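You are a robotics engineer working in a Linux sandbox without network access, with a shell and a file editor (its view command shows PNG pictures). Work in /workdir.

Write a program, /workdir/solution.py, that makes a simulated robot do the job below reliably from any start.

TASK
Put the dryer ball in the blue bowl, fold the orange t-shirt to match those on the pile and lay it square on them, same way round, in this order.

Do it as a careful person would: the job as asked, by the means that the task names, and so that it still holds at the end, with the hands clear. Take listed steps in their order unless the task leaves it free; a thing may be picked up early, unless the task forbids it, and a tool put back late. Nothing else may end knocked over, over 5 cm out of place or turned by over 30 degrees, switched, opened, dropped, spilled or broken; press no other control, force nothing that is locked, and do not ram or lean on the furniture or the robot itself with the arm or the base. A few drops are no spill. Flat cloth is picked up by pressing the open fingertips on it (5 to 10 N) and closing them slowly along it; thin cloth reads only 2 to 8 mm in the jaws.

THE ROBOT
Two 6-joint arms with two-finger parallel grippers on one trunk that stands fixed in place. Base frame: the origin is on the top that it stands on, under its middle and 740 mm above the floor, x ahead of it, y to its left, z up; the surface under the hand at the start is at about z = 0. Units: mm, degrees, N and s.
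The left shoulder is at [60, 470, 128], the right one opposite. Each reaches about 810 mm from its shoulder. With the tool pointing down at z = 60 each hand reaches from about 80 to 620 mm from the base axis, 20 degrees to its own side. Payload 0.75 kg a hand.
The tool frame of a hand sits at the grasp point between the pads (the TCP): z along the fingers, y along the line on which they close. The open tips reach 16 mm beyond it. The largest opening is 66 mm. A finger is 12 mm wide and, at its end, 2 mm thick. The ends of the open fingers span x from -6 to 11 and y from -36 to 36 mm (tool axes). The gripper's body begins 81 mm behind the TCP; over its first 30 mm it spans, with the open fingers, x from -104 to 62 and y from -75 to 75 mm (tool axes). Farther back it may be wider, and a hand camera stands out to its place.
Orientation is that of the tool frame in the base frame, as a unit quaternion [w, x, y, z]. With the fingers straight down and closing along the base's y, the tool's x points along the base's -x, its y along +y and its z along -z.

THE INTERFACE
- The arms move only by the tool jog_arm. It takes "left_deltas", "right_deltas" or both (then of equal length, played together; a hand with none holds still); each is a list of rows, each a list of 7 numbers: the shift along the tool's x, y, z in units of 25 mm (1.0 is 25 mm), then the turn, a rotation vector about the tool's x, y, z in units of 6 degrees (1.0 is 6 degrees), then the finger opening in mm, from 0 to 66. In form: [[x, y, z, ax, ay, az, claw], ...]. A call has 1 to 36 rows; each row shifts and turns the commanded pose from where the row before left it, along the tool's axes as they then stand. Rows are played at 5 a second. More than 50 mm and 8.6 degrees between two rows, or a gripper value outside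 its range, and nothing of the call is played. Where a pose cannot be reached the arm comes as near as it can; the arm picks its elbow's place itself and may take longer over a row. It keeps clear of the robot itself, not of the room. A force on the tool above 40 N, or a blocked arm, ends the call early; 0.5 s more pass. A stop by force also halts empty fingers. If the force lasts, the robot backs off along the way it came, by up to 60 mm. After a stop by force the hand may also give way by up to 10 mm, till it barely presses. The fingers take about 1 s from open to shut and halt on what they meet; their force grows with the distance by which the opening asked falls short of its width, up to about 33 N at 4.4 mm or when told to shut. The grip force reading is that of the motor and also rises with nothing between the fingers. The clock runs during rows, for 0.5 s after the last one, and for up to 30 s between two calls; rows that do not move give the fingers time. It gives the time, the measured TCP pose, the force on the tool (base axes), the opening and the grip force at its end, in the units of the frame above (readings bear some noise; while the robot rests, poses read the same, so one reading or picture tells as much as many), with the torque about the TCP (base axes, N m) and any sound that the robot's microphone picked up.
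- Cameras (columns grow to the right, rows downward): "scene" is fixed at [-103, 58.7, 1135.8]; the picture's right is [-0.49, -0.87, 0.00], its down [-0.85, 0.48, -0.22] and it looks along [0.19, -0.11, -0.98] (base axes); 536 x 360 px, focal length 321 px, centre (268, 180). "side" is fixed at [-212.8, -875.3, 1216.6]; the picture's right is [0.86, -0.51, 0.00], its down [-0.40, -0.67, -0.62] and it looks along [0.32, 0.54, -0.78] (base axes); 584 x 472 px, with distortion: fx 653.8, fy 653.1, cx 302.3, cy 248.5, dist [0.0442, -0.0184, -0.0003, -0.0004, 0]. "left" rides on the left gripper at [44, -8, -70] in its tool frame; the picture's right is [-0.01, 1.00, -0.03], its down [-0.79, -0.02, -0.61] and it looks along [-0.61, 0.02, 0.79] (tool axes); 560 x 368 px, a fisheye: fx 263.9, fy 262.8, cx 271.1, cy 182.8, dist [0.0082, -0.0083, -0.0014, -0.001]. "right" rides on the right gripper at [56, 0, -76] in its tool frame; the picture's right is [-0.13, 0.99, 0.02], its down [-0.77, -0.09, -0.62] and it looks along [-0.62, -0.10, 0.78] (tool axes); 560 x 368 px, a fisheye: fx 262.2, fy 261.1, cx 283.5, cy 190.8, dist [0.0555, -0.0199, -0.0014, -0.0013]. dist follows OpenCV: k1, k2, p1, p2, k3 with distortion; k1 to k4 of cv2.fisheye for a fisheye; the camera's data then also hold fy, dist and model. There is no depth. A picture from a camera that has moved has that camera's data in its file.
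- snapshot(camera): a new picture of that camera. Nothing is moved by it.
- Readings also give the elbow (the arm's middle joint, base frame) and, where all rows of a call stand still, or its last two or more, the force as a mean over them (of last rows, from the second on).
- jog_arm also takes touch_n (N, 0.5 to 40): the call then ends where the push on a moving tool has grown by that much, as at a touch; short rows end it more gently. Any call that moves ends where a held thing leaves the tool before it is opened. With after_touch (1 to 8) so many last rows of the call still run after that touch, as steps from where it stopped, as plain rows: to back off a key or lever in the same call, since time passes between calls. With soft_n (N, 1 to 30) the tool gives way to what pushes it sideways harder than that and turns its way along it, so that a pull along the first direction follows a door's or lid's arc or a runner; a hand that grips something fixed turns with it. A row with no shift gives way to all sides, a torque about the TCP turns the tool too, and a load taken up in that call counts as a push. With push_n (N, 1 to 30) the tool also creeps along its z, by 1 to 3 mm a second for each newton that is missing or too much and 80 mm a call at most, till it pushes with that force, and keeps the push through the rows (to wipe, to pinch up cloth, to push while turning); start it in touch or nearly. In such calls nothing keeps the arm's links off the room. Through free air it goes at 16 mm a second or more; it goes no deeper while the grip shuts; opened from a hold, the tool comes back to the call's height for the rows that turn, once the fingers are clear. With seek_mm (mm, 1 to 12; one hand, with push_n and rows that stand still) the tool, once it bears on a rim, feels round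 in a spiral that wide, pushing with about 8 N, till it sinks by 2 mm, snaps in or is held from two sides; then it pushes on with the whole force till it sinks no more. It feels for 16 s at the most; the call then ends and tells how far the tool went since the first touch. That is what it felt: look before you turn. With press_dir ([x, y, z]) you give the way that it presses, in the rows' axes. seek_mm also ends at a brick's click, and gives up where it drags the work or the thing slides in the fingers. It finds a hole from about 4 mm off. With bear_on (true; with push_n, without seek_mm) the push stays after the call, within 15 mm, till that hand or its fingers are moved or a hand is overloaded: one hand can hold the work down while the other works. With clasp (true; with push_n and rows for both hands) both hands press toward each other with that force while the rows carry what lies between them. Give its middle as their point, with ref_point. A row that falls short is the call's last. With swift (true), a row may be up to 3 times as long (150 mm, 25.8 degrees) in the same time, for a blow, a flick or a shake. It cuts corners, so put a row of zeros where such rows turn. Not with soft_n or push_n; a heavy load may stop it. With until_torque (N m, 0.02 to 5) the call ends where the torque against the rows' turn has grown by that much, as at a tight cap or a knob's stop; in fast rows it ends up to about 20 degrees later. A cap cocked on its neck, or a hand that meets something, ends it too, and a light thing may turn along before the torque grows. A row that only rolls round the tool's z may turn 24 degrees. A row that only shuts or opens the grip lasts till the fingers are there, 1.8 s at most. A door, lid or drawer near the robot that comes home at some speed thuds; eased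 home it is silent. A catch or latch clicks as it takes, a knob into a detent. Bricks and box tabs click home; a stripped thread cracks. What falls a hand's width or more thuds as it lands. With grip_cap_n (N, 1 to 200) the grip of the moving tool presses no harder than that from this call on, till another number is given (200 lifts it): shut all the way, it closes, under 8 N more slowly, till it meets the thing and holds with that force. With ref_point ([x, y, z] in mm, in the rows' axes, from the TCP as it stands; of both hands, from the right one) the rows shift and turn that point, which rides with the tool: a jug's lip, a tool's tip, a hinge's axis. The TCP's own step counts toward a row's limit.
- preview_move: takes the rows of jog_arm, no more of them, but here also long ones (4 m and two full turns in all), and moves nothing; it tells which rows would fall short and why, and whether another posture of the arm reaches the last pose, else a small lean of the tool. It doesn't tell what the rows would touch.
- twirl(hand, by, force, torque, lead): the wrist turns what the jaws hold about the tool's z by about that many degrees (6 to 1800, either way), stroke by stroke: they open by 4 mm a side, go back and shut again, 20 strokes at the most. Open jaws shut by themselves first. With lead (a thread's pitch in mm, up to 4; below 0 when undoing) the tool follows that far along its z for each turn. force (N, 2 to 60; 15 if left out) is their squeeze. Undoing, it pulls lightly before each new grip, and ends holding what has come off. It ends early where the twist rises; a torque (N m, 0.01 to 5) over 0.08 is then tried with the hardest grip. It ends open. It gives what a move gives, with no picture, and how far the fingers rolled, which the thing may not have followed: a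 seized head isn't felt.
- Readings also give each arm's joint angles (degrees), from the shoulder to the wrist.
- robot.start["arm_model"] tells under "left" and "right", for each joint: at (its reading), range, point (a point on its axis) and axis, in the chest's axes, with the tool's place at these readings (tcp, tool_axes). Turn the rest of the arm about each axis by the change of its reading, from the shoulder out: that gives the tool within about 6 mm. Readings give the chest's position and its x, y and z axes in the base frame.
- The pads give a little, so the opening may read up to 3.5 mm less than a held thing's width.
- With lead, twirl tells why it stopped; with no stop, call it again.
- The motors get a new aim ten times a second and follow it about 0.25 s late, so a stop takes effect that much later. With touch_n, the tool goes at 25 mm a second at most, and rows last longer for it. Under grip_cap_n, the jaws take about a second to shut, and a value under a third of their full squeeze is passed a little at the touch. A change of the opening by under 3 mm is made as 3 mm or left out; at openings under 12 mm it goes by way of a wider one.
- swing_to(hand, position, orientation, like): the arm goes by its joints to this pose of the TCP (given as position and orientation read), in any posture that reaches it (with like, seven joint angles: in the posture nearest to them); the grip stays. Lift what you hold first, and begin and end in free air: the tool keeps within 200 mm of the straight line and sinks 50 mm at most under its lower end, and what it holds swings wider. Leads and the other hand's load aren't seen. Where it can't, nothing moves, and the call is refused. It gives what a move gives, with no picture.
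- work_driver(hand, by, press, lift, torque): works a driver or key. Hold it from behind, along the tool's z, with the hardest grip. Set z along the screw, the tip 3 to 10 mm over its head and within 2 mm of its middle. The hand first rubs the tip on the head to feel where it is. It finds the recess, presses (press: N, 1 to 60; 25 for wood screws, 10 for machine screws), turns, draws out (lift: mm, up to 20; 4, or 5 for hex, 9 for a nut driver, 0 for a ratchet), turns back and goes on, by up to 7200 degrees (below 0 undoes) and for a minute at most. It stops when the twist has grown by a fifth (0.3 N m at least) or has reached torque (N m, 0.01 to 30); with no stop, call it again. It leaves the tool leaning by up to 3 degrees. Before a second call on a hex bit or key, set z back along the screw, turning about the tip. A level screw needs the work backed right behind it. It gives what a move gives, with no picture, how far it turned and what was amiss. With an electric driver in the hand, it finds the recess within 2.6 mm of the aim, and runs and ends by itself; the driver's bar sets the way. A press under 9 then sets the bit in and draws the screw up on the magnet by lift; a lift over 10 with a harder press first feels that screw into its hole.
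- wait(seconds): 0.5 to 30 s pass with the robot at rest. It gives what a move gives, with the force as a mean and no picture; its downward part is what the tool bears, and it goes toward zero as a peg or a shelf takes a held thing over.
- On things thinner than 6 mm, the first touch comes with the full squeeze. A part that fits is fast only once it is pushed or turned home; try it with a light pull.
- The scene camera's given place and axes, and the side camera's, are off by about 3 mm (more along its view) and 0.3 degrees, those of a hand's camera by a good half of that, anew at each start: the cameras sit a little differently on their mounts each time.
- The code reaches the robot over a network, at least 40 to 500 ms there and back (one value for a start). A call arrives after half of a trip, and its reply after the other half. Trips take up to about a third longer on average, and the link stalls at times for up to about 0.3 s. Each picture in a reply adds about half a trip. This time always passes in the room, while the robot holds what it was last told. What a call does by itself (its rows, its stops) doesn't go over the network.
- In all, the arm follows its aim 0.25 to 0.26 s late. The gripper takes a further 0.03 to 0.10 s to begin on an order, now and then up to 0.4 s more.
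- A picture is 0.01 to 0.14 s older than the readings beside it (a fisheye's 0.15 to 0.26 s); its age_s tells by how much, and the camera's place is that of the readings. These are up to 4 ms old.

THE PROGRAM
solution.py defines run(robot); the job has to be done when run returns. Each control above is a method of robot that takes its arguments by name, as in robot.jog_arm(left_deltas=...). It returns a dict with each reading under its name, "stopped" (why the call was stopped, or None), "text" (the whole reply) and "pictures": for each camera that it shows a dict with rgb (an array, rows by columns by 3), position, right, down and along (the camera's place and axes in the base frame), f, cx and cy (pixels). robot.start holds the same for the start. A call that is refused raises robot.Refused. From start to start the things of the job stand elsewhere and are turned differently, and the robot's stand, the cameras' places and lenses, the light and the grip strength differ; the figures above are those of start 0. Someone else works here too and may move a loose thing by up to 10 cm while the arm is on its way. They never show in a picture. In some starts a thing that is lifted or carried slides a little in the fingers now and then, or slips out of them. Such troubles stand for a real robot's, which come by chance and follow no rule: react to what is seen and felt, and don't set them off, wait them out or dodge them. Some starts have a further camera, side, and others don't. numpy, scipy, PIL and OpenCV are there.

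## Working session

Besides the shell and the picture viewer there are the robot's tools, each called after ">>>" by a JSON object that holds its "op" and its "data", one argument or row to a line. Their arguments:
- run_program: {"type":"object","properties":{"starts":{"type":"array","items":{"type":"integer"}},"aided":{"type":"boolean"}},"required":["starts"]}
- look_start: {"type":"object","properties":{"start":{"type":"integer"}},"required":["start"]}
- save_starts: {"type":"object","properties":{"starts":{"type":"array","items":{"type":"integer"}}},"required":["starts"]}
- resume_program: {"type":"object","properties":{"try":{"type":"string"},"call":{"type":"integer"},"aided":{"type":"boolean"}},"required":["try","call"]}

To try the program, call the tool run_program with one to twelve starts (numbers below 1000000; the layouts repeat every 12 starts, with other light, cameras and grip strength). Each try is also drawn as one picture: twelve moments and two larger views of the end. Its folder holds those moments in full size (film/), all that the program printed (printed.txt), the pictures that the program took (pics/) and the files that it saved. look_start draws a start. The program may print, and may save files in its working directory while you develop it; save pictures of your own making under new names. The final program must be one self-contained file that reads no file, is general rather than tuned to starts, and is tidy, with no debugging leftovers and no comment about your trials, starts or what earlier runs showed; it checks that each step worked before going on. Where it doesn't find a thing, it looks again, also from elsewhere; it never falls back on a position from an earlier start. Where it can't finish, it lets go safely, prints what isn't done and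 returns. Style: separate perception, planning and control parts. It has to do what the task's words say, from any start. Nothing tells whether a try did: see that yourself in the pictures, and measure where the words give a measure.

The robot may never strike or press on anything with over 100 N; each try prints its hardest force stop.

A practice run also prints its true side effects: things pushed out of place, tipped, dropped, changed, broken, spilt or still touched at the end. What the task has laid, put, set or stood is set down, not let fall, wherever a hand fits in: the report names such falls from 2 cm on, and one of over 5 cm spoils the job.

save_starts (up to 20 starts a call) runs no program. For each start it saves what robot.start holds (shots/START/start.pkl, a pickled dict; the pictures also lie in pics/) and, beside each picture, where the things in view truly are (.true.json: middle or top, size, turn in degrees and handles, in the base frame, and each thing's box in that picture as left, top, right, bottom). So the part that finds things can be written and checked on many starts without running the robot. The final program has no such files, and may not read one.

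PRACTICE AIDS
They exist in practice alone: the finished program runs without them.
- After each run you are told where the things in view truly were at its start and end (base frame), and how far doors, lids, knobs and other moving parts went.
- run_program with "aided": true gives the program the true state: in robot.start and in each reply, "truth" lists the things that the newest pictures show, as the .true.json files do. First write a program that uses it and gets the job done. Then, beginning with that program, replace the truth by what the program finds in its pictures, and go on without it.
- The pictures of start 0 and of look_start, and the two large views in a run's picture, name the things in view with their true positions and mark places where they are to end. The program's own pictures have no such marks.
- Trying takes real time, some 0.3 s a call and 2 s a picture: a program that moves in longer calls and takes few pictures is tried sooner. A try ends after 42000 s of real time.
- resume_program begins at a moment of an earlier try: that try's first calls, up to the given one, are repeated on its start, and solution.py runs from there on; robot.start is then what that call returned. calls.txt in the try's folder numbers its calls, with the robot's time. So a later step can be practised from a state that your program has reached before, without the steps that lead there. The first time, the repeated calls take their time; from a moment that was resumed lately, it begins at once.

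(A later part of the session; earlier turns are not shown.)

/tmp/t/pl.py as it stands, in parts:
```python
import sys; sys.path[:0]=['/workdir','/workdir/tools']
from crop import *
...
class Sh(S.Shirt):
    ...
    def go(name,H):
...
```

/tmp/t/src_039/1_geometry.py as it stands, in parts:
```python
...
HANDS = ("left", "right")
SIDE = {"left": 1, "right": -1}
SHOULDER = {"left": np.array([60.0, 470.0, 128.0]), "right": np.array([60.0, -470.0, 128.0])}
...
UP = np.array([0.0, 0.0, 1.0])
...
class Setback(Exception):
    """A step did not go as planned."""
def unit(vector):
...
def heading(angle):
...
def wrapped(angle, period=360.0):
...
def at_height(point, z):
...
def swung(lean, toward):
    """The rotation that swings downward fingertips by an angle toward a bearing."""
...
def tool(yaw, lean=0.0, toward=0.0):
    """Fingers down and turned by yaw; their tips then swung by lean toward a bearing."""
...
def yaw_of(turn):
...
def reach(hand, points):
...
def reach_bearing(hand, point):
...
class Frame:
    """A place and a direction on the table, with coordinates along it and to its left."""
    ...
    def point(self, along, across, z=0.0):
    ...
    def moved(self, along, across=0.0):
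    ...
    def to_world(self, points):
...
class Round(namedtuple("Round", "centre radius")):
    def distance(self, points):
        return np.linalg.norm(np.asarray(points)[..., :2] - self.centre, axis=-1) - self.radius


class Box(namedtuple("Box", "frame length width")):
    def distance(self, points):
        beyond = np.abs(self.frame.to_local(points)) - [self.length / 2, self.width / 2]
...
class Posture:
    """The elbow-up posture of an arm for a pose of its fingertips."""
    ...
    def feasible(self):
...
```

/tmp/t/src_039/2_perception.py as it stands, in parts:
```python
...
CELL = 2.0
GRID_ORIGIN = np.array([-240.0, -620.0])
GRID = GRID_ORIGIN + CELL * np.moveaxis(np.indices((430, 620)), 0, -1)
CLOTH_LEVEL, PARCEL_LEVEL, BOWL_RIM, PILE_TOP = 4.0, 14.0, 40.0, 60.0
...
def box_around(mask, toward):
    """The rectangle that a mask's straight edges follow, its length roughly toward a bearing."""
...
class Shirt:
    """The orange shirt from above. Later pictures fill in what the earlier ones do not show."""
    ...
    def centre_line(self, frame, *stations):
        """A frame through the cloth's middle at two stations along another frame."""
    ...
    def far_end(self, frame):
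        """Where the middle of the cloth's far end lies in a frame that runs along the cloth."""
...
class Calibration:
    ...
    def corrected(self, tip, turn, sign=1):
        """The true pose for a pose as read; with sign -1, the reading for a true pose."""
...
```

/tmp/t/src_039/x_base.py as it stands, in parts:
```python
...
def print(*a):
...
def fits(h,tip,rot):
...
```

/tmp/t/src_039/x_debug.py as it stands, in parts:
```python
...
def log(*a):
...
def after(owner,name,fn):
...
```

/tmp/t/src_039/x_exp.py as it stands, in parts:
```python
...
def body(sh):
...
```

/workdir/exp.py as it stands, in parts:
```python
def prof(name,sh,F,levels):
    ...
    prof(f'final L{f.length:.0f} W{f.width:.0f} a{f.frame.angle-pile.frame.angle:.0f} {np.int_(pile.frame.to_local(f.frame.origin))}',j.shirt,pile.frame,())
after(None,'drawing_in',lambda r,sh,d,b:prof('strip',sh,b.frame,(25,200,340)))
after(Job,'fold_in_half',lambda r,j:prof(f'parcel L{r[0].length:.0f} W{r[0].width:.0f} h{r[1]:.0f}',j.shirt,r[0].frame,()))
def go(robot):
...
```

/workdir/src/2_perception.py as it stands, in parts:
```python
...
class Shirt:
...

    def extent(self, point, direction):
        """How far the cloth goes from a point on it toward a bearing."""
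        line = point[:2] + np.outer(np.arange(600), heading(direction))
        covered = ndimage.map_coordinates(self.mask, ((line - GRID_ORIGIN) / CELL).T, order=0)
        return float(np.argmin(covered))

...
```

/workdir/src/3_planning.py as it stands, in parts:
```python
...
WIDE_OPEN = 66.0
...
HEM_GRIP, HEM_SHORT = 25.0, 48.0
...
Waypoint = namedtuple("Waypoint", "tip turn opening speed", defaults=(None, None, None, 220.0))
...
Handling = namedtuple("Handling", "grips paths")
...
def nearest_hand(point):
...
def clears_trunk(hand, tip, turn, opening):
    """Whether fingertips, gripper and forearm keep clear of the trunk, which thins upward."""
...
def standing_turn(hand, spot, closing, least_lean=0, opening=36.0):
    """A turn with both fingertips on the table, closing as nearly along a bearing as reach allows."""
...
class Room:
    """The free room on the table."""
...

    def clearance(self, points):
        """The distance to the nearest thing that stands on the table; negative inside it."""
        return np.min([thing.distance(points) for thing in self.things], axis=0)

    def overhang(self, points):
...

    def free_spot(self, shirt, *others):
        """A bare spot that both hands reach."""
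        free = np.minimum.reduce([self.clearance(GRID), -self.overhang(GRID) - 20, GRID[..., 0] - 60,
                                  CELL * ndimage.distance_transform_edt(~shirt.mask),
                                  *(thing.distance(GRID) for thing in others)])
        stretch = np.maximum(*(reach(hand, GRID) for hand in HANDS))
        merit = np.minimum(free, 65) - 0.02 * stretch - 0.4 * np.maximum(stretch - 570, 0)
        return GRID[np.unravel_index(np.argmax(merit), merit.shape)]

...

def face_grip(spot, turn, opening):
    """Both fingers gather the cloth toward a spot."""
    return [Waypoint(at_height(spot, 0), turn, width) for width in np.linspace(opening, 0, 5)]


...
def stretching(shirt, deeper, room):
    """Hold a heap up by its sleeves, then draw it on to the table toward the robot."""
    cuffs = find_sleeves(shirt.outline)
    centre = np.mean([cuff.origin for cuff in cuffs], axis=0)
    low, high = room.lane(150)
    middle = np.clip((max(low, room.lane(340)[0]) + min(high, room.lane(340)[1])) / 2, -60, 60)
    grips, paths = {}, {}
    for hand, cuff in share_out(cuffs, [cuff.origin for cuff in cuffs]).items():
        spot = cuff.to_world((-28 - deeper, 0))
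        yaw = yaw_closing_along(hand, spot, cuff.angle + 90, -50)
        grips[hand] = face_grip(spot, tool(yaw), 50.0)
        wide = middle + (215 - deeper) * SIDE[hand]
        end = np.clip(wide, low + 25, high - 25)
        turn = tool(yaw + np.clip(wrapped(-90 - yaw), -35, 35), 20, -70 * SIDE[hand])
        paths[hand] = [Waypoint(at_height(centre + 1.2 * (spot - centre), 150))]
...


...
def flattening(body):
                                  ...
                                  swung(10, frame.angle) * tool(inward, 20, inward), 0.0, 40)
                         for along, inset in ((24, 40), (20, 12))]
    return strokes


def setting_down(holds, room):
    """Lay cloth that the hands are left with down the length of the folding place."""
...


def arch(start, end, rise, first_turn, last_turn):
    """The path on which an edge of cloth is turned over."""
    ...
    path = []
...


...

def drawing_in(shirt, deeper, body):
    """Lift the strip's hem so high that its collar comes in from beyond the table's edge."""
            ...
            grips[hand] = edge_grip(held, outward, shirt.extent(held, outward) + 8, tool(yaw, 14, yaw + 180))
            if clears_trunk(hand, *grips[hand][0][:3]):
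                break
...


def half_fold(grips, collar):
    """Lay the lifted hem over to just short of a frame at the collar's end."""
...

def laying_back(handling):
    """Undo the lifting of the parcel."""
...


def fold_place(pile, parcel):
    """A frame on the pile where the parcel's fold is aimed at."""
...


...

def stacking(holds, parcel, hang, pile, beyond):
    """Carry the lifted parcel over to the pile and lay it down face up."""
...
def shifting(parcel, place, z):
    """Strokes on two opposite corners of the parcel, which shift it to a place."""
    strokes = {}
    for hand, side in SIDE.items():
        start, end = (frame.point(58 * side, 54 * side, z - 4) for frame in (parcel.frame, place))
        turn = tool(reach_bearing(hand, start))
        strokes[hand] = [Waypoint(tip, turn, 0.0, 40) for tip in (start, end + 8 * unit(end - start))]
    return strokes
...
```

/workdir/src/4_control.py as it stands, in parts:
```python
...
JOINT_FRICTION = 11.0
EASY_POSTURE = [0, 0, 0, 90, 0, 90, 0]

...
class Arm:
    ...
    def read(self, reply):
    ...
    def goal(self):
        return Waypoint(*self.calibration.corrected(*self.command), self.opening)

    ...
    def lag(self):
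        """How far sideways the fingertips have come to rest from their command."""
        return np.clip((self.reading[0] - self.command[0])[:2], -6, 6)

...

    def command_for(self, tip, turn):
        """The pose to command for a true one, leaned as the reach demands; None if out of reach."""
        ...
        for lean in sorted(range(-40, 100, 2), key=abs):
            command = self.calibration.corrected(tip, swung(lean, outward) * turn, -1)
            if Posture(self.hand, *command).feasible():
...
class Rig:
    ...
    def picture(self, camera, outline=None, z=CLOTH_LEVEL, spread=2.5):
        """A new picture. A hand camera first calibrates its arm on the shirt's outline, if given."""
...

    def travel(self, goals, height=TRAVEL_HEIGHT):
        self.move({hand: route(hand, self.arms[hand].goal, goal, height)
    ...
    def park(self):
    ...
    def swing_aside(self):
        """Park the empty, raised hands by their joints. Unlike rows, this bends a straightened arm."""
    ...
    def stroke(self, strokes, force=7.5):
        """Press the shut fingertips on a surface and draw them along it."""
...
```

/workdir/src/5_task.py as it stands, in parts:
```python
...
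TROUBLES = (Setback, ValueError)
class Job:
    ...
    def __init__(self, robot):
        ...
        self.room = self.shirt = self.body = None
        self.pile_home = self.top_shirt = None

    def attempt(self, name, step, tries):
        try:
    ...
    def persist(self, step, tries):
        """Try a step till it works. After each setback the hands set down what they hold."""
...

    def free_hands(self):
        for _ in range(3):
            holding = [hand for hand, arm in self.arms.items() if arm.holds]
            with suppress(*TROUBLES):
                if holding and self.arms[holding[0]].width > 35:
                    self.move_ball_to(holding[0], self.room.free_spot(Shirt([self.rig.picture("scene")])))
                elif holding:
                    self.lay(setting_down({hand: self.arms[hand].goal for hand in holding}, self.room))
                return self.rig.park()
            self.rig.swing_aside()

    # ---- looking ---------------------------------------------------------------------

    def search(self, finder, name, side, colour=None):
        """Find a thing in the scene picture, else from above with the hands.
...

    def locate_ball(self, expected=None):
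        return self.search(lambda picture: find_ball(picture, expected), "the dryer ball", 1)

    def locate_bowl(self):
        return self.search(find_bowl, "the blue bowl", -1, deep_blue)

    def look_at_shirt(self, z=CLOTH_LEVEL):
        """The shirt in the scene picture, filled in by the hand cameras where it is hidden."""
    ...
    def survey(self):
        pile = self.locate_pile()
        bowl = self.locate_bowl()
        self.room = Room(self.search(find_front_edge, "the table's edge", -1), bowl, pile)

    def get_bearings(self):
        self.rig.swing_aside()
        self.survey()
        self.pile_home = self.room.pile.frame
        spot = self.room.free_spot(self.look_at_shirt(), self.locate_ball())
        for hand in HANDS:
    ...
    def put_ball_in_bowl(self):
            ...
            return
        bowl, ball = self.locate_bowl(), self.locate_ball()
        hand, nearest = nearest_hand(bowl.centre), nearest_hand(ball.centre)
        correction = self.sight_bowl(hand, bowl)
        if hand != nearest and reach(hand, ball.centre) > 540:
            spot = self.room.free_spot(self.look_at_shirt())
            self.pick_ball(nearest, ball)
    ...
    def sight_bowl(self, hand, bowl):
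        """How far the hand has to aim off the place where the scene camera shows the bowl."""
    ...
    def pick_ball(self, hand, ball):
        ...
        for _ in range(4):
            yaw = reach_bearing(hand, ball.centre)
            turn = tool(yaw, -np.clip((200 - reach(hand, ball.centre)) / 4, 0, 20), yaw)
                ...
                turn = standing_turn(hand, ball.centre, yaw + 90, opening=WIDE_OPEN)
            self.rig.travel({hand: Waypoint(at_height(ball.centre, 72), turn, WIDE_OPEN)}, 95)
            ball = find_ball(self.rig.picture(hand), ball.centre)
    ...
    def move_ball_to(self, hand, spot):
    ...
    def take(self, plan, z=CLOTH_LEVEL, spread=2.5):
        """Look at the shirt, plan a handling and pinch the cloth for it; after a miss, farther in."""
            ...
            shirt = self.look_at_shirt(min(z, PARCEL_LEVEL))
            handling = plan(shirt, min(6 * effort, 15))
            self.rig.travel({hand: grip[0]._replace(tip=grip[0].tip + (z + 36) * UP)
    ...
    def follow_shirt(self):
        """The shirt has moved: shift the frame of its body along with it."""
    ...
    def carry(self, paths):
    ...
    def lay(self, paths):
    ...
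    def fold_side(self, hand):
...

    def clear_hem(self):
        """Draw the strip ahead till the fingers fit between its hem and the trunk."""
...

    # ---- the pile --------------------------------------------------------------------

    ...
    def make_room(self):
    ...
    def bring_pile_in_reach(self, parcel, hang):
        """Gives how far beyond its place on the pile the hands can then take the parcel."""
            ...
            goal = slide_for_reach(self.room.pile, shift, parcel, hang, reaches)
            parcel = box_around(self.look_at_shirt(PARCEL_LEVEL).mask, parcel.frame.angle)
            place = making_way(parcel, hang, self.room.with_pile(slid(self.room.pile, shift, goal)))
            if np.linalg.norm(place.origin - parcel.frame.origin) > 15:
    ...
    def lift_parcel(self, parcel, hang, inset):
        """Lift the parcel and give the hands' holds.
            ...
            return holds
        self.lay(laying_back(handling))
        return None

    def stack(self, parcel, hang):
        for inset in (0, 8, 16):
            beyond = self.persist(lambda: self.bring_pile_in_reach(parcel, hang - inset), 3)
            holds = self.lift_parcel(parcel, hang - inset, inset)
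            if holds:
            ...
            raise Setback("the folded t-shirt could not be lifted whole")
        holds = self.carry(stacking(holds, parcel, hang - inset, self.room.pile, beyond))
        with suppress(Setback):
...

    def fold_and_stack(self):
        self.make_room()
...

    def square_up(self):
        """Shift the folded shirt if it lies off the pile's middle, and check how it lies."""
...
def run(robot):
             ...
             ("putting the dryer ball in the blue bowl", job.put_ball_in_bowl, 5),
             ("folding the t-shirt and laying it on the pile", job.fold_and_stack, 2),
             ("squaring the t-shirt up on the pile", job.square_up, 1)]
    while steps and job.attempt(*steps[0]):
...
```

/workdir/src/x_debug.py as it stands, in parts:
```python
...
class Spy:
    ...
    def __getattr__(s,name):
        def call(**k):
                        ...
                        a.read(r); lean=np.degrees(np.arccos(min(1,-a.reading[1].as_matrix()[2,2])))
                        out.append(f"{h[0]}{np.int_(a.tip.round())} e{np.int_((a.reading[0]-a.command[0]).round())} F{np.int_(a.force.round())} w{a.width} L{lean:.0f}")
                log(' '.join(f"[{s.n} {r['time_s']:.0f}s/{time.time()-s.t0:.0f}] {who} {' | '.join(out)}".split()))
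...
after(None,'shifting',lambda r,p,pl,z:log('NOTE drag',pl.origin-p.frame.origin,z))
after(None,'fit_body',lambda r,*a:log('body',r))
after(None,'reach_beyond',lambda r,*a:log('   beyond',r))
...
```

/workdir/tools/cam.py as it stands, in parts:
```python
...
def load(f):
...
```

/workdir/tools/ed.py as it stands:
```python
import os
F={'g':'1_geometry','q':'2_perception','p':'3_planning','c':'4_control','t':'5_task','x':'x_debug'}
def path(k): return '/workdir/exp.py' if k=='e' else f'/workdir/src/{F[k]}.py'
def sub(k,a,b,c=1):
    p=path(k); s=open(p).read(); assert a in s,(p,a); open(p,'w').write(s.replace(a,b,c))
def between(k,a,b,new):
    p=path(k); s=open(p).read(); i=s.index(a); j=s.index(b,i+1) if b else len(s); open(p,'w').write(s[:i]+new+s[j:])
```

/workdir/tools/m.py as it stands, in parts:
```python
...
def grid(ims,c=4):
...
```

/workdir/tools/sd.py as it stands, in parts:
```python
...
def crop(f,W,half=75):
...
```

```bash
cd /workdir; cp -r src /tmp/t/src_042; cat > /tmp/t/e7.py <<'E'
import sys; sys.path.insert(0,'/workdir/tools')
from ed import *
# --- control: sag, trunk check
sub('c','EASY_POSTURE =','# The angle by which an arm hangs below its command, about the shoulder.\nSAG = 0.85\nEASY_POSTURE =')
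sub('c','return Waypoint(*self.calibration.corrected(*self.command), self.opening)','return Waypoint(*self.calibration.corrected(*self.raised(*self.command, -SAG)), self.opening)')
sub('c','''from their command."""
        return np.clip((self.reading[0] - self.command[0])[:2], -6, 6)''','''from their goal."""
        return np.clip((self.tip - self.goal.tip)[:2], -6, 6)''')
sub('c','''    def command_for(self''','''    def raised(self, tip, turn, angle):
        shoulder, spin = SHOULDER[self.hand], swung(angle, reach_bearing(self.hand, tip))
        return shoulder + spin.apply(tip - shoulder), spin * turn

    def command_for(self''')
sub('c','command = self.calibration.corrected(tip, swung(lean, outward) * turn, -1)','command = self.raised(*self.calibration.corrected(tip, swung(lean, outward) * turn, -1), SAG)')
sub('c','''    def travel(self''','''    def fits(self, hand, waypoint):
        """Whether a hand clears the trunk there, both truly and as the robot itself reckons."""
        tip, turn, opening, _ = waypoint
        poses = (tip, turn), self.arms[hand].calibration.corrected(tip, turn, -1)
        return all(clears_trunk(hand, *pose, opening) for pose in poses)

    def travel(self''')
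sub('x','np.int_((a.reading[0]-a.command[0]).round())','np.int_((a.tip-a.goal.tip).round())')
sub('x',"after(None,'fit_body'","after(None,'ball_turn',lambda r,h,b,*a:log('   ball yaw',wrapped(yaw_of(r)-reach_bearing(h,b.centre))))\nafter(None,'fit_body'")
# --- perception
sub('q','''    def extent(self''','''    def distance(self, points):
        cells = np.moveaxis((points[..., :2] - GRID_ORIGIN) / CELL, -1, 0)
        gaps = CELL * ndimage.distance_transform_edt(~self.mask)
        return ndimage.map_coordinates(gaps, cells, order=0, mode="nearest")

    def extent(self''')
# --- planning
sub('p','''    def clearance(self, points):
        """The distance to the nearest thing that stands on the table; negative inside it."""
        return np.min([thing.distance(points) for thing in self.things], axis=0)''','''    def clearance(self, points, *others):
        """The distance to the nearest thing that stands on the table; negative inside it."""
        return np.min([thing.distance(points) for thing in (*self.things, *others)], axis=0)''')
between('p','    def free_spot(','        stretch = np.maximum','''    def free_spot(self, *others):
        """A bare spot that both hands reach."""
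        free = np.minimum.reduce([self.clearance(GRID, *others), -self.overhang(GRID) - 20, GRID[..., 0] - 60])
''')
sub('p','''def face_grip(''','''def ball_turn(hand, ball, shirt, room):
    """A turn for taking the ball that leaves both fingers room beside it."""
    outward = reach_bearing(hand, ball.centre)
    rolls = np.arange(-90, 91, 5)
    fingers = np.array([Frame(ball.centre, outward + roll).to_world(list(product((-15, 15), (-50, 50))))
                        for roll in rolls])
    merits = np.minimum(room.clearance(fingers, shirt).min(axis=1), 20) - 0.05 * np.abs(rolls)
    yaw = outward + rolls[np.argmax(merits)]
    turn = tool(yaw, -np.clip((200 - reach(hand, ball.centre)) / 4, 0, 20), outward)
    if room.pile.distance(ball.centre) < 50:
        away = yaw + (180 if heading(yaw) @ (ball.centre - room.pile.frame.origin) < 0 else 0)
        turn = tool(yaw, -8, away)
    if clears_trunk(hand, at_height(ball.centre - 10 * unit(ball.centre), 0), turn, WIDE_OPEN):
        return turn
    return standing_turn(hand, ball.centre, yaw + 90, opening=WIDE_OPEN)


def face_grip(''')
sub('p','((24, 40), (20, 12))','((24, 36), (21, 15))')
between('p','def setting_down(','def arch(','''def laying_back(handling, holds):
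    """Retrace a handling from where the hands have got to, unless the cloth is already down."""
    if any(hand not in handling.paths or hold.tip[2] < 50 for hand, hold in holds.items()):
        return {hand: [hold] for hand, hold in holds.items()}
    reached = np.argmin(sum(np.linalg.norm([step.tip - hold.tip for step in handling.paths[hand]], axis=1)
                            for hand, hold in holds.items()))
    paths = {}
    for hand in holds:
        taken = handling.grips[hand][-1]
        paths[hand] = [*handling.paths[hand][reached::-1], taken._replace(tip=taken.tip + 14 * UP, speed=100)]
    return paths


''')
between('p','def laying_back(handling):','def fold_place(','')
sub('p','def drawing_in(shirt, deeper, body):','def drawing_in(shirt, deeper, body, fits):')
sub('p','if clears_trunk(hand, *grips[hand][0][:3]):','if fits(hand, grips[hand][0]):')
sub('p','''    strokes = {}
    for hand, side in SIDE.items():
        start, end = (frame.point(58''','''    strokes, diagonal = {}, parcel.frame.angle + 43
    for hand, side in SIDE.items():
        start, end = (frame.point(58''')
sub('p','turn = tool(reach_bearing(hand, start))\n        strokes','turn = tool(diagonal - 90, -15 * side, diagonal)\n        strokes')
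# --- task
sub('t','''        self.pile_home = self.top_shirt = None
''','''        self.pile_home = self.top_shirt = None
        self.handling = Handling({}, {})
''')
between('t','    def free_hands(','    # ---- looking','''    def free_hands(self):
        for _ in range(3):
            holds = {hand: arm.goal for hand, arm in self.arms.items() if arm.holds}
            with_ball = [hand for hand in holds if self.arms[hand].width > 35]
            with suppress(*TROUBLES):
                if with_ball:
                    self.move_ball_to(with_ball[0], self.room.free_spot(Shirt([self.rig.picture("scene")])))
                elif holds:
                    self.lay(laying_back(self.handling, holds))
                return self.rig.park()
            self.rig.swing_aside()

''')
sub('t','''    def locate_ball(self''','''    def locate_parcel(self):
        parcel = box_around(self.look_at_shirt(PARCEL_LEVEL).mask, self.body.frame.angle)
        if not (190 < parcel.length < 270 and 150 < parcel.width < 220):
            raise Setback("the folded t-shirt does not have the size of those on the pile")
        return parcel

    def locate_ball(self''')
between('t','    def locate_bowl(','    def look_at_shirt','')
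sub('t','bowl = self.locate_bowl()\n        self.room','bowl = self.search(find_bowl, "the blue bowl", -1, deep_blue)\n        self.room')
sub('t','''        bowl, ball = self.locate_bowl(), self.locate_ball()
''','''        self.survey()
        bowl, shirt = self.room.bowl, self.look_at_shirt()
''')
sub('t','''        hand, nearest = nearest_hand(bowl.centre), nearest_hand(ball.centre)
        correction = self.sight_bowl(hand, bowl)
''','''        hand = nearest_hand(bowl.centre)
        correction = self.sight_bowl(hand, bowl)
        ball = self.locate_ball()
        nearest = nearest_hand(ball.centre)
''')
sub('t','spot = self.room.free_spot(self.look_at_shirt())','spot = self.room.free_spot(shirt)')
between('t','            yaw = reach_bearing(hand, ball.centre)','            self.rig.travel({hand: Waypoint(at_height(ball','''            turn = ball_turn(hand, ball, self.shirt, self.room)
''')
sub('t','            handling = plan(shirt,','            self.handling = handling = plan(shirt,')
sub('t','''toward the robot."""
        for _ in range(7):''','''toward the robot."""
        self.make_room()
        for _ in range(7):''')
between('t','    def clear_hem(','    # ---- the pile','''    def fold_sides(self):
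        for hand in HANDS:
            self.fold_side(hand)

    def clear_hem(self):
        """Draw the strip ahead till the fingers fit between its hem and the trunk."""
        for _ in range(4):
            shirt = self.look_at_shirt()
            grips = drawing_in(shirt, 0, self.body, self.rig.fits).grips
            if all(self.rig.fits(hand, grip[0]) for hand, grip in grips.items()):
                return
            strip = box_around(shirt.mask, self.body.frame.angle)
            self.rig.stroke(shifting(strip, strip.frame.moved(12), 2 * CLOTH_LEVEL))
            self.follow_shirt()
        raise Setback("the t-shirt's hem lies too close to the trunk")

    def fold_in_half(self):
        """Lay the hem over toward the collar, which is looked for while the hem is held up."""
        if box_around(self.look_at_shirt().mask, self.body.frame.angle).length > 300:
            self.clear_hem()
            handling = self.take(lambda *cloth: drawing_in(*cloth, self.body, self.rig.fits), 6, 4)
            frame = self.shirt.centre_line(self.body.frame, 30, 330)
            self.carry(handling.paths)
            pictures = [self.rig.picture(camera) for camera in ("scene", *HANDS)]
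            self.lay(half_fold(handling.grips, frame.moved(*Shirt(pictures).far_end(frame))))
        self.locate_parcel()

''')
sub('t','parcel = box_around(self.look_at_shirt(PARCEL_LEVEL).mask, parcel.frame.angle)\n            place','parcel = self.locate_parcel()\n            place')
sub('t','self.lay(laying_back(handling))','self.lay(laying_back(handling, holds))')
sub('t','''    def stack(self, parcel, hang):
        for inset in (0, 8, 16):
            beyond = self.persist(lambda: self.bring_pile_in_reach(parcel, hang - inset), 3)
            holds = self.lift_parcel(parcel, hang - inset, inset)''','''    def stack(self):
        for inset in (0, 8, 16):
            parcel = self.locate_parcel()
            hang = parcel.length - HEM_SHORT - 15 - inset
            beyond = self.bring_pile_in_reach(parcel, hang)
            holds = self.lift_parcel(parcel, hang, inset)''')
sub('t','stacking(holds, parcel, hang - inset,','stacking(holds, parcel, hang,')
between('t','    def fold_and_stack(','    def square_up','')
sub('t','''             ("folding the t-shirt and laying it on the pile", job.fold_and_stack, 2),
''','''             ("spreading the t-shirt out", job.spread_shirt, 2),
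             ("folding the t-shirt's sides in", job.fold_sides, 3),
             ("folding the t-shirt in half", job.fold_in_half, 3),
             ("laying the t-shirt on the pile", job.stack, 3),
''')
sub('e',"after(None,'drawing_in',lambda r,sh,d,b:","after(None,'drawing_in',lambda r,sh,d,b,f:")
between('e',"after(Job,'fold_in_half'","def go(","after(Job,'locate_parcel',lambda r,j:prof(f'parcel L{r.length:.0f} W{r.width:.0f}',j.shirt,r.frame,()))\n")
E
python /tmp/t/e7.py; ./mk; grep -n "standing_turn" src/*.py; sed -n '/^class Frame/,/^ARM_FEET/p' src/1_geometry.py | grep -A3 "def to_world\|def distance"; grep -n "drawing_in\|setting_down\|laying_back" /tmp/t/pl.py | cut -c1-200
```

```text
unused ['START']
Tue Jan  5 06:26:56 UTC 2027
src/3_planning.py:42:def standing_turn(hand, spot, closing, least_lean=0, opening=36.0):
src/3_planning.py:169:    return standing_turn(hand, ball.centre, yaw + 90, opening=WIDE_OPEN)
    def to_world(self, points):
        return self.origin + np.asarray(points, float) @ np.array([self.along, self.across])

    def to_local(self, points):
--
    def distance(self, points):
        return np.linalg.norm(np.asarray(points)[..., :2] - self.centre, axis=-1) - self.radius


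--
    def distance(self, points):
        beyond = np.abs(self.frame.to_local(points)) - [self.length / 2, self.width / 2]
        return np.linalg.norm(np.maximum(beyond, 0), axis=-1) + np.minimum(beyond.max(axis=-1), 0)

35:    sh=Sh(pl,rect(0,415,92)); H=S.drawing_in(sh,0,S.Body(pl,312,1)); P=S.half_fold(H.grips,S.Frame(pl.point(320,0),pl.angle)); go('h',H._replace(paths={h:H.paths[h]+P[h] for h in P}))
```

```bash
cd /workdir; cat > /tmp/t/e8.py <<'E'
import sys; sys.path.insert(0,'/workdir/tools')
from ed import *
between('p','    turn = tool(yaw, -np.clip((200','    if clears_trunk(hand, at_height(ball','''    # The hand leans away from the pile and from its own arm's foot where they are near.
    toward_pile = np.sign(heading(yaw) @ (room.pile.frame.origin - ball.centre))
    turn = (swung(np.interp(reach(hand, ball.centre), (120, 200), (-20, 0)), outward)
            * tool(yaw, toward_pile * np.interp(room.pile.distance(ball.centre), (35, 60), (10, 0)), yaw))
''')
E
python /tmp/t/e8.py; sed -i 's/S.Body(pl,312,1)); P=S.half_fold/S.Body(pl,312,1),lambda h,w:S.clears_trunk(h,*w[:3])); P=S.half_fold/' /tmp/t/pl.py; ./mk; python /tmp/t/pl.py | grep -c FAIL; (cd tools; python /tmp/t/smoke.py | grep 'FAIL\|Not done\|SETB' | cut -c1-160)
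cat > /tmp/t/bt.py <<'E'
import sys,glob; import numpy as np
src=''.join(open(f).read() for f in sorted(glob.glob('/workdir/src/[1-5]_*.py'))); G={}; exec(src,G); globals().update(G)
room=Room(Frame((470,0),0),Round(np.array([357,-252.]),58),Box(Frame((284,332),-1),214,177)); sh=Round(np.array([200,-20.]),110)
for x in range(200,-111,-25):
    row=''
    for y in range(335,59,-25):
        c=np.array([x,y],float)
        if room.clearance(c[None],sh)[0]<22: row+='    .    '; continue
        try:
            t=ball_turn('left',Round(c,26),sh,room); P=Posture('left',at_height(c,10),t)
            row+=f"{wrapped(yaw_of(t)-reach_bearing('left',c)):4.0f}/{np.degrees(np.arccos(min(1,-t.as_matrix()[2,2]))):2.0f}{' ' if P.feasible() else '!'}{'w' if reach('left',P.pivots[3])<185 else ' '}"
        except Setback: row+='  XXXX   '
    print(f'{x:4d}',row)
E
python /tmp/t/bt.py
```

```text
unused ['START']
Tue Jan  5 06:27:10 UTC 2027
1
Not done: squaring the t-shirt up on the pile (the folded t-shirt's edges do not match the pile's).
SETBACK the t-shirt did not stay on the pile ['run', 'attempt', 'persist', 'stack']
SETBACK the folded t-shirt's edges do not match the pile's ['run', 'attempt', 'persist', 'square_up']
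 200     .        .        .        .        .     -35/10   -10/ 0     0/ 0    -5/ 0      .        .        .    
 175     .        .        .        .        .     -35/10    -5/ 0     0/ 0     0/ 0    -5/ 0      .        .    
 150     .        .        .        .        .     -30/ 7     0/ 0     0/ 0     0/ 0     5/ 0      .        .    
 125    5/ 9 w  30/ 4    60/ 3    65/ 4   -55/ 3   -25/ 0     0/ 0     0/ 0     0/ 0     5/ 0      .        .    
 100  -15/15   -15/ 9    30/ 3    30/ 0    -5/ 0     0/ 0     0/ 0     0/ 0     0/ 0     0/ 0    30/ 0      .    
  75   -5/16     0/10     0/ 4     0/ 0     0/ 0     0/ 0     0/ 0     0/ 0     0/ 0     0/ 0    10/ 0    85/ 0  
  50    5/16     0/10     0/ 4     0/ 0     0/ 0     0/ 0     0/ 0     0/ 0     0/ 0     5/ 0     5/ 0   -25/38  
  25   15/15     0/ 9     0/ 3     0/ 0     0/ 0     0/ 0     0/ 0     0/ 0     0/12  -170/ 0   -45/ 2      .    
   0   25/13     5/ 7     0/ 1     0/ 0     0/ 0     0/ 0     0/ 0     0/ 0     0/12   170/ 0    25/34      .    
 -25   30/10    10/ 5     0/ 0     0/ 0     0/ 0     0/ 0     0/ 0     0/ 0     0/ 0    -5/ 0    -5/ 2      .    
 -50   40/ 6    20/ 1     0/ 0     0/ 0     0/ 0     0/ 0     0/ 0     0/ 0     0/ 0     0/ 0    15/ 0    50/38  
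 -75   45/ 2    25/ 0     0/ 0     0/ 0     0/ 0     0/ 0     0/ 0     0/ 0     0/ 0     0/ 0    20/ 0    35/ 0  
-100   50/ 0    30/ 0     0/ 0     0/ 0     0/ 0     0/ 0     0/ 0     0/ 0     0/ 0     0/ 0     0/ 0    40/ 0  
```

```bash
cd /workdir; python /tmp/t/pl.py | cut -c1-220; sed -n 1,50p /tmp/t/pl.py | cut -c1-260
```

```text
0 F([82.  0.],-1.0) F([323.3 291.2],-16.8) crowd 0 d0=0 s2[10,10][27,27] f[0,0][17,0] f[0,0][0,17] c[0,0][34,0] c[0,0][0,34] h[14,14][41,41] [-1] [-1] [-1] [-1] [-1] [-1] [-1] [-1] [-1] [-1] [-1] [-1] [-1] [-1] [0] [34] 
1 F([82. -4.],-4.0) F([292.6 255.1],-1.3) crowd 2 d0=0 s2[10,10][27,27] f[0,0][21,0] f[0,0][0,14] c[0,0][34,0] c[0,0][0,34] h[14,14][41,41] [-1] [-1] [-1] [10] [24] [38] 66 66 t[12,12][35,38] -38 fl[23,23][23,23] [True, 
2 F([82. -4.],1.0) F([296.9 290.3],-10.0) crowd 0 d0=0 s2[10,10][27,27] f[0,0][17,0] f[0,0][0,18] c[0,0][34,0] c[0,0][0,34] h[14,14][41,41] [-1] [-1] [-1] [-1] [-1] [-1] [-1] [-1] [-1] [14] [34] [40] 66 66 t[12,12][33,44
3 F([103. -40.],-7.0) F([240.9 222. ],10.7) crowd 649 d0=0 s2[10,10][27,27] f[3,0][27,0] f[0,0][0,14] c[0,0][24,0] c[0,0][0,34] h[14,14][39,41] [-1] [8] [20] [32] [40] 16 66 t[12,12][32,38] -33 fl[23,23][23,23] [True, Tr
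4 F([94.6 36. ],-3.0) F([280.9 294.1],-8.3) crowd 669 d0=0 s2[10,10][27,27] f[0,0][17,0] f[0,0][0,22] c[0,0][34,0] c[0,0][0,24] h[14,14][41,41] [-1] [-1] [-1] [12] [30] [40] 66 66 t[12,12][29,44] -38 fl[23,23][23,23] [Tr
5 F([ 83.4 -12. ],-3.0) F([303.7 290.2],-10.4) crowd 3 d0=0 s2[10,10][27,27] f[0,0][22,0] f[0,0][0,15] c[0,0][34,0] c[0,0][0,34] h[14,14][41,41] [10] [28] [40] 66 66 t[12,12][35,44] -23 fl[23,23][23,23] [True, True] sm[3
6 F([82.  0.],-2.0) F([316.5 260.5],-6.7) crowd 0 d0=0 s2[10,10][27,27] f[0,0][19,0] f[0,0][0,16] c[0,0][34,0] c[0,0][0,34] h[14,14][41,41] [-1] [-1] [-1] [-1] [-1] [-1] [-1] [-1] [-1] [-1] [-1] [-1] [-1] [-1] [0] [16] [
7 F([91.8 32. ],-4.0) F([318.3 282.5],-9.7) crowd 12 d0=0 s2[10,10][27,27] f[0,0][18,0] f[0,0][0,18] c[0,0][34,0] c[0,0][0,26] h[14,14][41,41] [-1] [-1] [-1] [-1] [-1] [-1] [-1] [-1] [-1] [-1] [-1] [-1] [-1] [-1] [-1] [-
8 F([82.  0.],-1.0) F([292.2 311.3],-16.9) crowd 0 d0=0 s2[10,10][27,27] f[0,0][17,0] f[0,0][0,17] c[0,0][34,0] c[0,0][0,34] h[14,14][41,41] [-1] [-1] [-1] [-1] [-1] [-1] [-1] [-1] [-1] [-1] [-1] [-1] [-1] [16] [40] 66 6
9 F([ 86.2 -16. ],0.0) F([204.2 261. ],-0.5) crowd 10 d0=0 s2[10,10][27,27] f[0,0][20,0] f[0,0][0,17] c[0,0][32,0] c[0,0][0,34] h[14,14][41,41] [40] 30 66 t[12,12][18,38] -13 fl[23,23][23,23] [True, True] sm[18,38][18,38
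10 F([ 83.4 -12. ],-2.0) F([278.5 304.3],-12.5) crowd 5 d0=0 s2[10,10][27,27] f[0,0][20,0] f[0,0][0,15] c[0,0][34,0] c[0,0][0,34] h[14,14][41,41] [40] 66 66 t[12,12][28,48] -13 fl[23,23][23,23] [True, True] sm[28,52][28,
11 F([ 83.4 -12. ],0.0) F([281.8 233.9],3.0) crowd 2 d0=0 s2[10,10][27,27] f[0,0][18,0] f[0,0][0,17] c[0,0][34,0] c[0,0][0,34] h[14,14][41,41] [-1] [-1] [-1] [-1] [-1] [-1] [-1] [10] [20] [32] [40] 57 66 t[12,12][36,38] 
12 F([103. -40.],-4.0) F([225.9 219.6],16.0) crowd 8796 d0=100 s2[10,10][27,27] f[2,0][25,0] f[0,0][0,15] c[0,0][24,0] c[0,0][0,34] h[14,14][40,41] [16] [22] [26] [30] [34] [38] 66 13 14 t[12,12][31,38] 62 fl[23,23][23,2
import sys; sys.path[:0]=['/workdir','/workdir/tools']
from crop import *
from fake import Fake
import solution as S, time, pickle
S.log=lambda *a:0
EDGE=[(480,-2.5),(452,-6),(468,2),(462,5),(470,-2.5),(468,0),(472,-3.5),(490,-1),(456,-2.5),(458,1),(460,.5),(462,1)]
class Sh(S.Shirt):
    def __init__(s,F,poly):
        m=np.zeros(S.GRID.shape[:2],np.uint8); cv2.fillPoly(m,[np.int32((F.to_world(poly)-S.GRID_ORIGIN)/2)[:,::-1]],1); s.mask=m>0; s.outline=S.outline_of(s.mask)
FULL=np.r_[S.SHIRT_SHAPE,S.SHIRT_SHAPE[::-1]*[1,-1]]; rect=lambda a,b,w:np.array([(a,w),(b,w),(b,-w),(a,-w)],float)
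ALL=[]
for k in range(13):
    T=truth(k)
    if k==12: EDGE.append((462,5)); T={'enamel bowl':dict(centre=[384.,-358]),'folded t-shirt':dict(centre=[243.,160],yaw=106)}
    room=S.Room(S.Frame((EDGE[k][0],0),EDGE[k][1]),S.Round(np.array(T['enamel bowl']['centre'][:2]),60),S.Box(S.Frame(T['folded t-shirt']['centre'],T['folded t-shirt']['yaw']-90),214,177))
    rig=S.Rig(Fake(k,[])); rig.park(); out=[]
    def go(name,H):
        try:
            g=H.grips
            rig.travel({h:x[0] for h,x in g.items()}); L=lambda:[int(np.degrees(np.arccos(min(1,-rig.arms[h].command[1].as_matrix()[2,2])))) for h in S.HANDS]; a=L()
            if 0: a+=[int(np.degrees((rig.arms[h].command[1]*g[h][0].turn.inv()).magnitude())) for h in S.HANDS]+[int(x[0].opening) for x in g.values()]
            rig.move(g)
            for h in g:
                r=[S.Posture(h,*c[0]).roll for c in rig._legs(h,g[h][-1:]+H.paths[h])]
                if np.abs(np.diff(r)).max()>170: out.append(f'WRAP {h} {np.int_(r)}')
            rig.move(H.paths)
            out.append(f'{name}{a}{L()}'.replace(' ','')); rig.let_go(g); rig.park()
        except S.Setback as e: out.append(f'{name} FAIL {e}')
    d0=room.slide_for_room(); home=room.pile; out.append(f'crowd {room.crowding(room.folding_place()):.0f} d0={d0}'); room=S.Room(room.edge,room.bowl,S.slid(home,0,d0)); pl=room.folding_place(); 0
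    sh=Sh(S.Frame((400,0),180),rect(0,290,157)); go('s2',S.spreading(sh,0,S.fit_body(sh.outline),room))
    sh=Sh(pl,FULL)
    for h in S.HANDS: go('f',S.sleeve_fold(sh,0,S.Body(pl,312,1),h,room))
    fl=np.array([(0,0),(0,95),(30,140),(120,90),(415,90)],float); sh=Sh(pl,np.r_[fl,fl[::-1]*[1,-1]])
    for h in S.HANDS: go('c',S.corner_fold(sh,0,S.Body(pl,312,1),h,room))
    sh=Sh(pl,rect(0,415,92)); H=S.drawing_in(sh,0,S.Body(pl,312,1),lambda h,w:S.clears_trunk(h,*w[:3])); P=S.half_fold(H.grips,S.Frame(pl.point(320,0),pl.angle)); go('h',H._replace(paths={h:H.paths[h]+P[h] for h in P}))
    sh=Sh(pl,rect(115,345,90)); hang=165; parcel=S.box_around(sh.mask,0); R=rig.arms['right'].command_for
    S.log=lambda *a:out.append(np.round(a[1:])); d=S.slide_for_reach(room.pile,d0,parcel,hang,R); S.log=lambda *a:0; pile=S.slid(room.pile,d0,d)
    for p,a,b in ((home,0,d0),(room.pile,d0,d),(pile,d,0)):
        if a!=b: w=S.sliding(p,a,b); out.append(int(w[0].opening)); rig.travel({'left':w[0]}); rig.move({'left':w}); rig.park()
    H=S.lifting(sh,0,parcel,hang); by=S.reach_beyond(pile,parcel,hang,R); P=S.stacking({h:p[-1] for h,p in H.paths.items()},parcel,hang,pile,by)
    go('t',H._replace(paths={h:H.paths[h]+P[h] for h in P}))
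    out.append(d); st=lambda n,P:go(n,S.Handling({h:p[:1] for h,p in P.items()},{h:p[1:] for h,p in P.items()}))
    st('fl',S.flattening(S.Body(pl.moved(-12),295,1))); out.append([S.clears_trunk(h,*p[0][:3]) for h,p in S.flattening(S.Body(pl.moved(-12),295,1)).items()]); st('sm',S.smoothing({h:p[-1] for h,p in P.items()})); st('sh',S.shifting(pile,pile.frame.moved(10,10
    print(k,pl,pile.frame,*out)
```

```bash
cd /workdir/tools; rm -f ../v/a.png; python - <<'E'
from st import *
from sd import crop
ims=[]
for s in (290,297):
    d=f'/workdir/runs/042_start{s}'; fs=sorted(glob.glob(d+'/pics/*.png')); cam=[f.split('_')[-1][:-4] for f in fs]; W=250
    i=[k for k in range(len(fs)-7) if cam[k:k+7]==['scene','left','right','scene','left','right','side']][-1]
    T=lambda f:cv2.resize(top(load(f),10,40,520,-240,240,1,False),(W,W),interpolation=cv2.INTER_AREA)
    sd=[f for f in fs[i+7:] if 'side' in f]
    ims+=[T(fs[i-1]),T(fs[i+3]),cv2.resize(top(load(fs[i+7]),14,170,470,-170,130,1,False),(W,W)),crop(sd[0],W,65),crop(sd[-1],W,65)]
cv2.imwrite('/workdir/v/a.png',grid(ims,5))
E
grep -A14 'lift_parcel/take' ../runs/042_start290/log.txt | grep '^\[' | cut -d' ' -f3- | cut -c1-150
```

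```text
lift_parcel/take l[359 74 53] e[ 1 1 -2] F[ 2 -2 3] w47.6 L11 | r[371 -76 53] e[-2 0 -1] F[1 1 4] w46.8 L10
pinch/press l[359 71 4] e[2 0 6] F[-2 3 20] w48.4 L11 | r[372 -75 6] e[-2 0 7] F[-1 -4 20] w47.6 L11
pinch/press l[358 72 4] e[ 2 1 -2] F[-2 3 9] w47.6 L11 | r[372 -76 6] e[-2 -1 -2] F[-2 -2 9] w46.8 L11
take/pinch l[363 41 3] e[ 4 -2 1] F[ 4 -2 9] w7.0 L23 | r[373 -46 5] e[2 1 1] F[ 5 4 11] w7.0 L23
lift_parcel/carry l[239 50 163] e[ 1 -2 -10] F[ 5 -9 -1] w6.6 L53 | r[251 -77 163] e[ 0 2 -10] F[ 5 9 -1] w6.6 L54
stack/carry l[302 342 97] e[54 -8 12] F[ 8 -1 0] w6.6 L33 | r[289 212 95] e[52 -6 4] F[-2 -6 1] w6.2 L43
stack/carry l[247 347 82] e[-1 -2 -3] F[ 7 -2 -1] w6.6 L30 | r[249 215 73] e[ 11 -4 -18] F[4 6 1] w6.6 L39
stack/catch_up l[246 348 81] e[-2 -2 -3] F[ 4 -1 -1] w6.6 L30 | r[239 215 73] e[ 13 -4 -18] F[ 9 20 3] w6.6 L39
_lg/let_go l[247 349 81] e[-2 -1 -4] F[ 4 -1 0] w23.4 L30 | r[241 215 77] e[ 15 -4 -14] F[ -4 -13 0] w24.6 L39
_lg/let_go l[246 362 136] e[-4 -1 -8] F[ 0 -1 -5] w23.4 L30 | r[222 203 140] e[ -3 -1 -26] F[-2 -6 -4] w24.6 L37
stack/stroke l[246 330 131] e[ 0 1 -1] F[1 1 4] w0.0 L29 | r[237 235 122] e[ -2 -2 -10] F[-2 -5 2] w0.0 L46
stroke/press l[247 327 71] e[ 1 -1 3] F[-2 4 16] w0.0 L30 | r[240 243 69] e[-1 4 14] F[ 1 2 13] w0.0 L49
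stroke/press l[247 327 71] e[ 1 -1 1] F[-3 3 12] w0.0 L30
stack/stroke l[248 353 70] e[-1 -4 0] F[ 0 -3 5] w0.0 L30 | r[234 225 68] e[-8 7 13] F[-4 -7 9] w0.0 L40
stack/stroke l[245 354 124] e[-4 0 -8] F[ 0 0 -6] w0.0 L30 | r[234 223 94] e[ 0 -3 -38] F[ 0 3 -5] w0.0 L41
```

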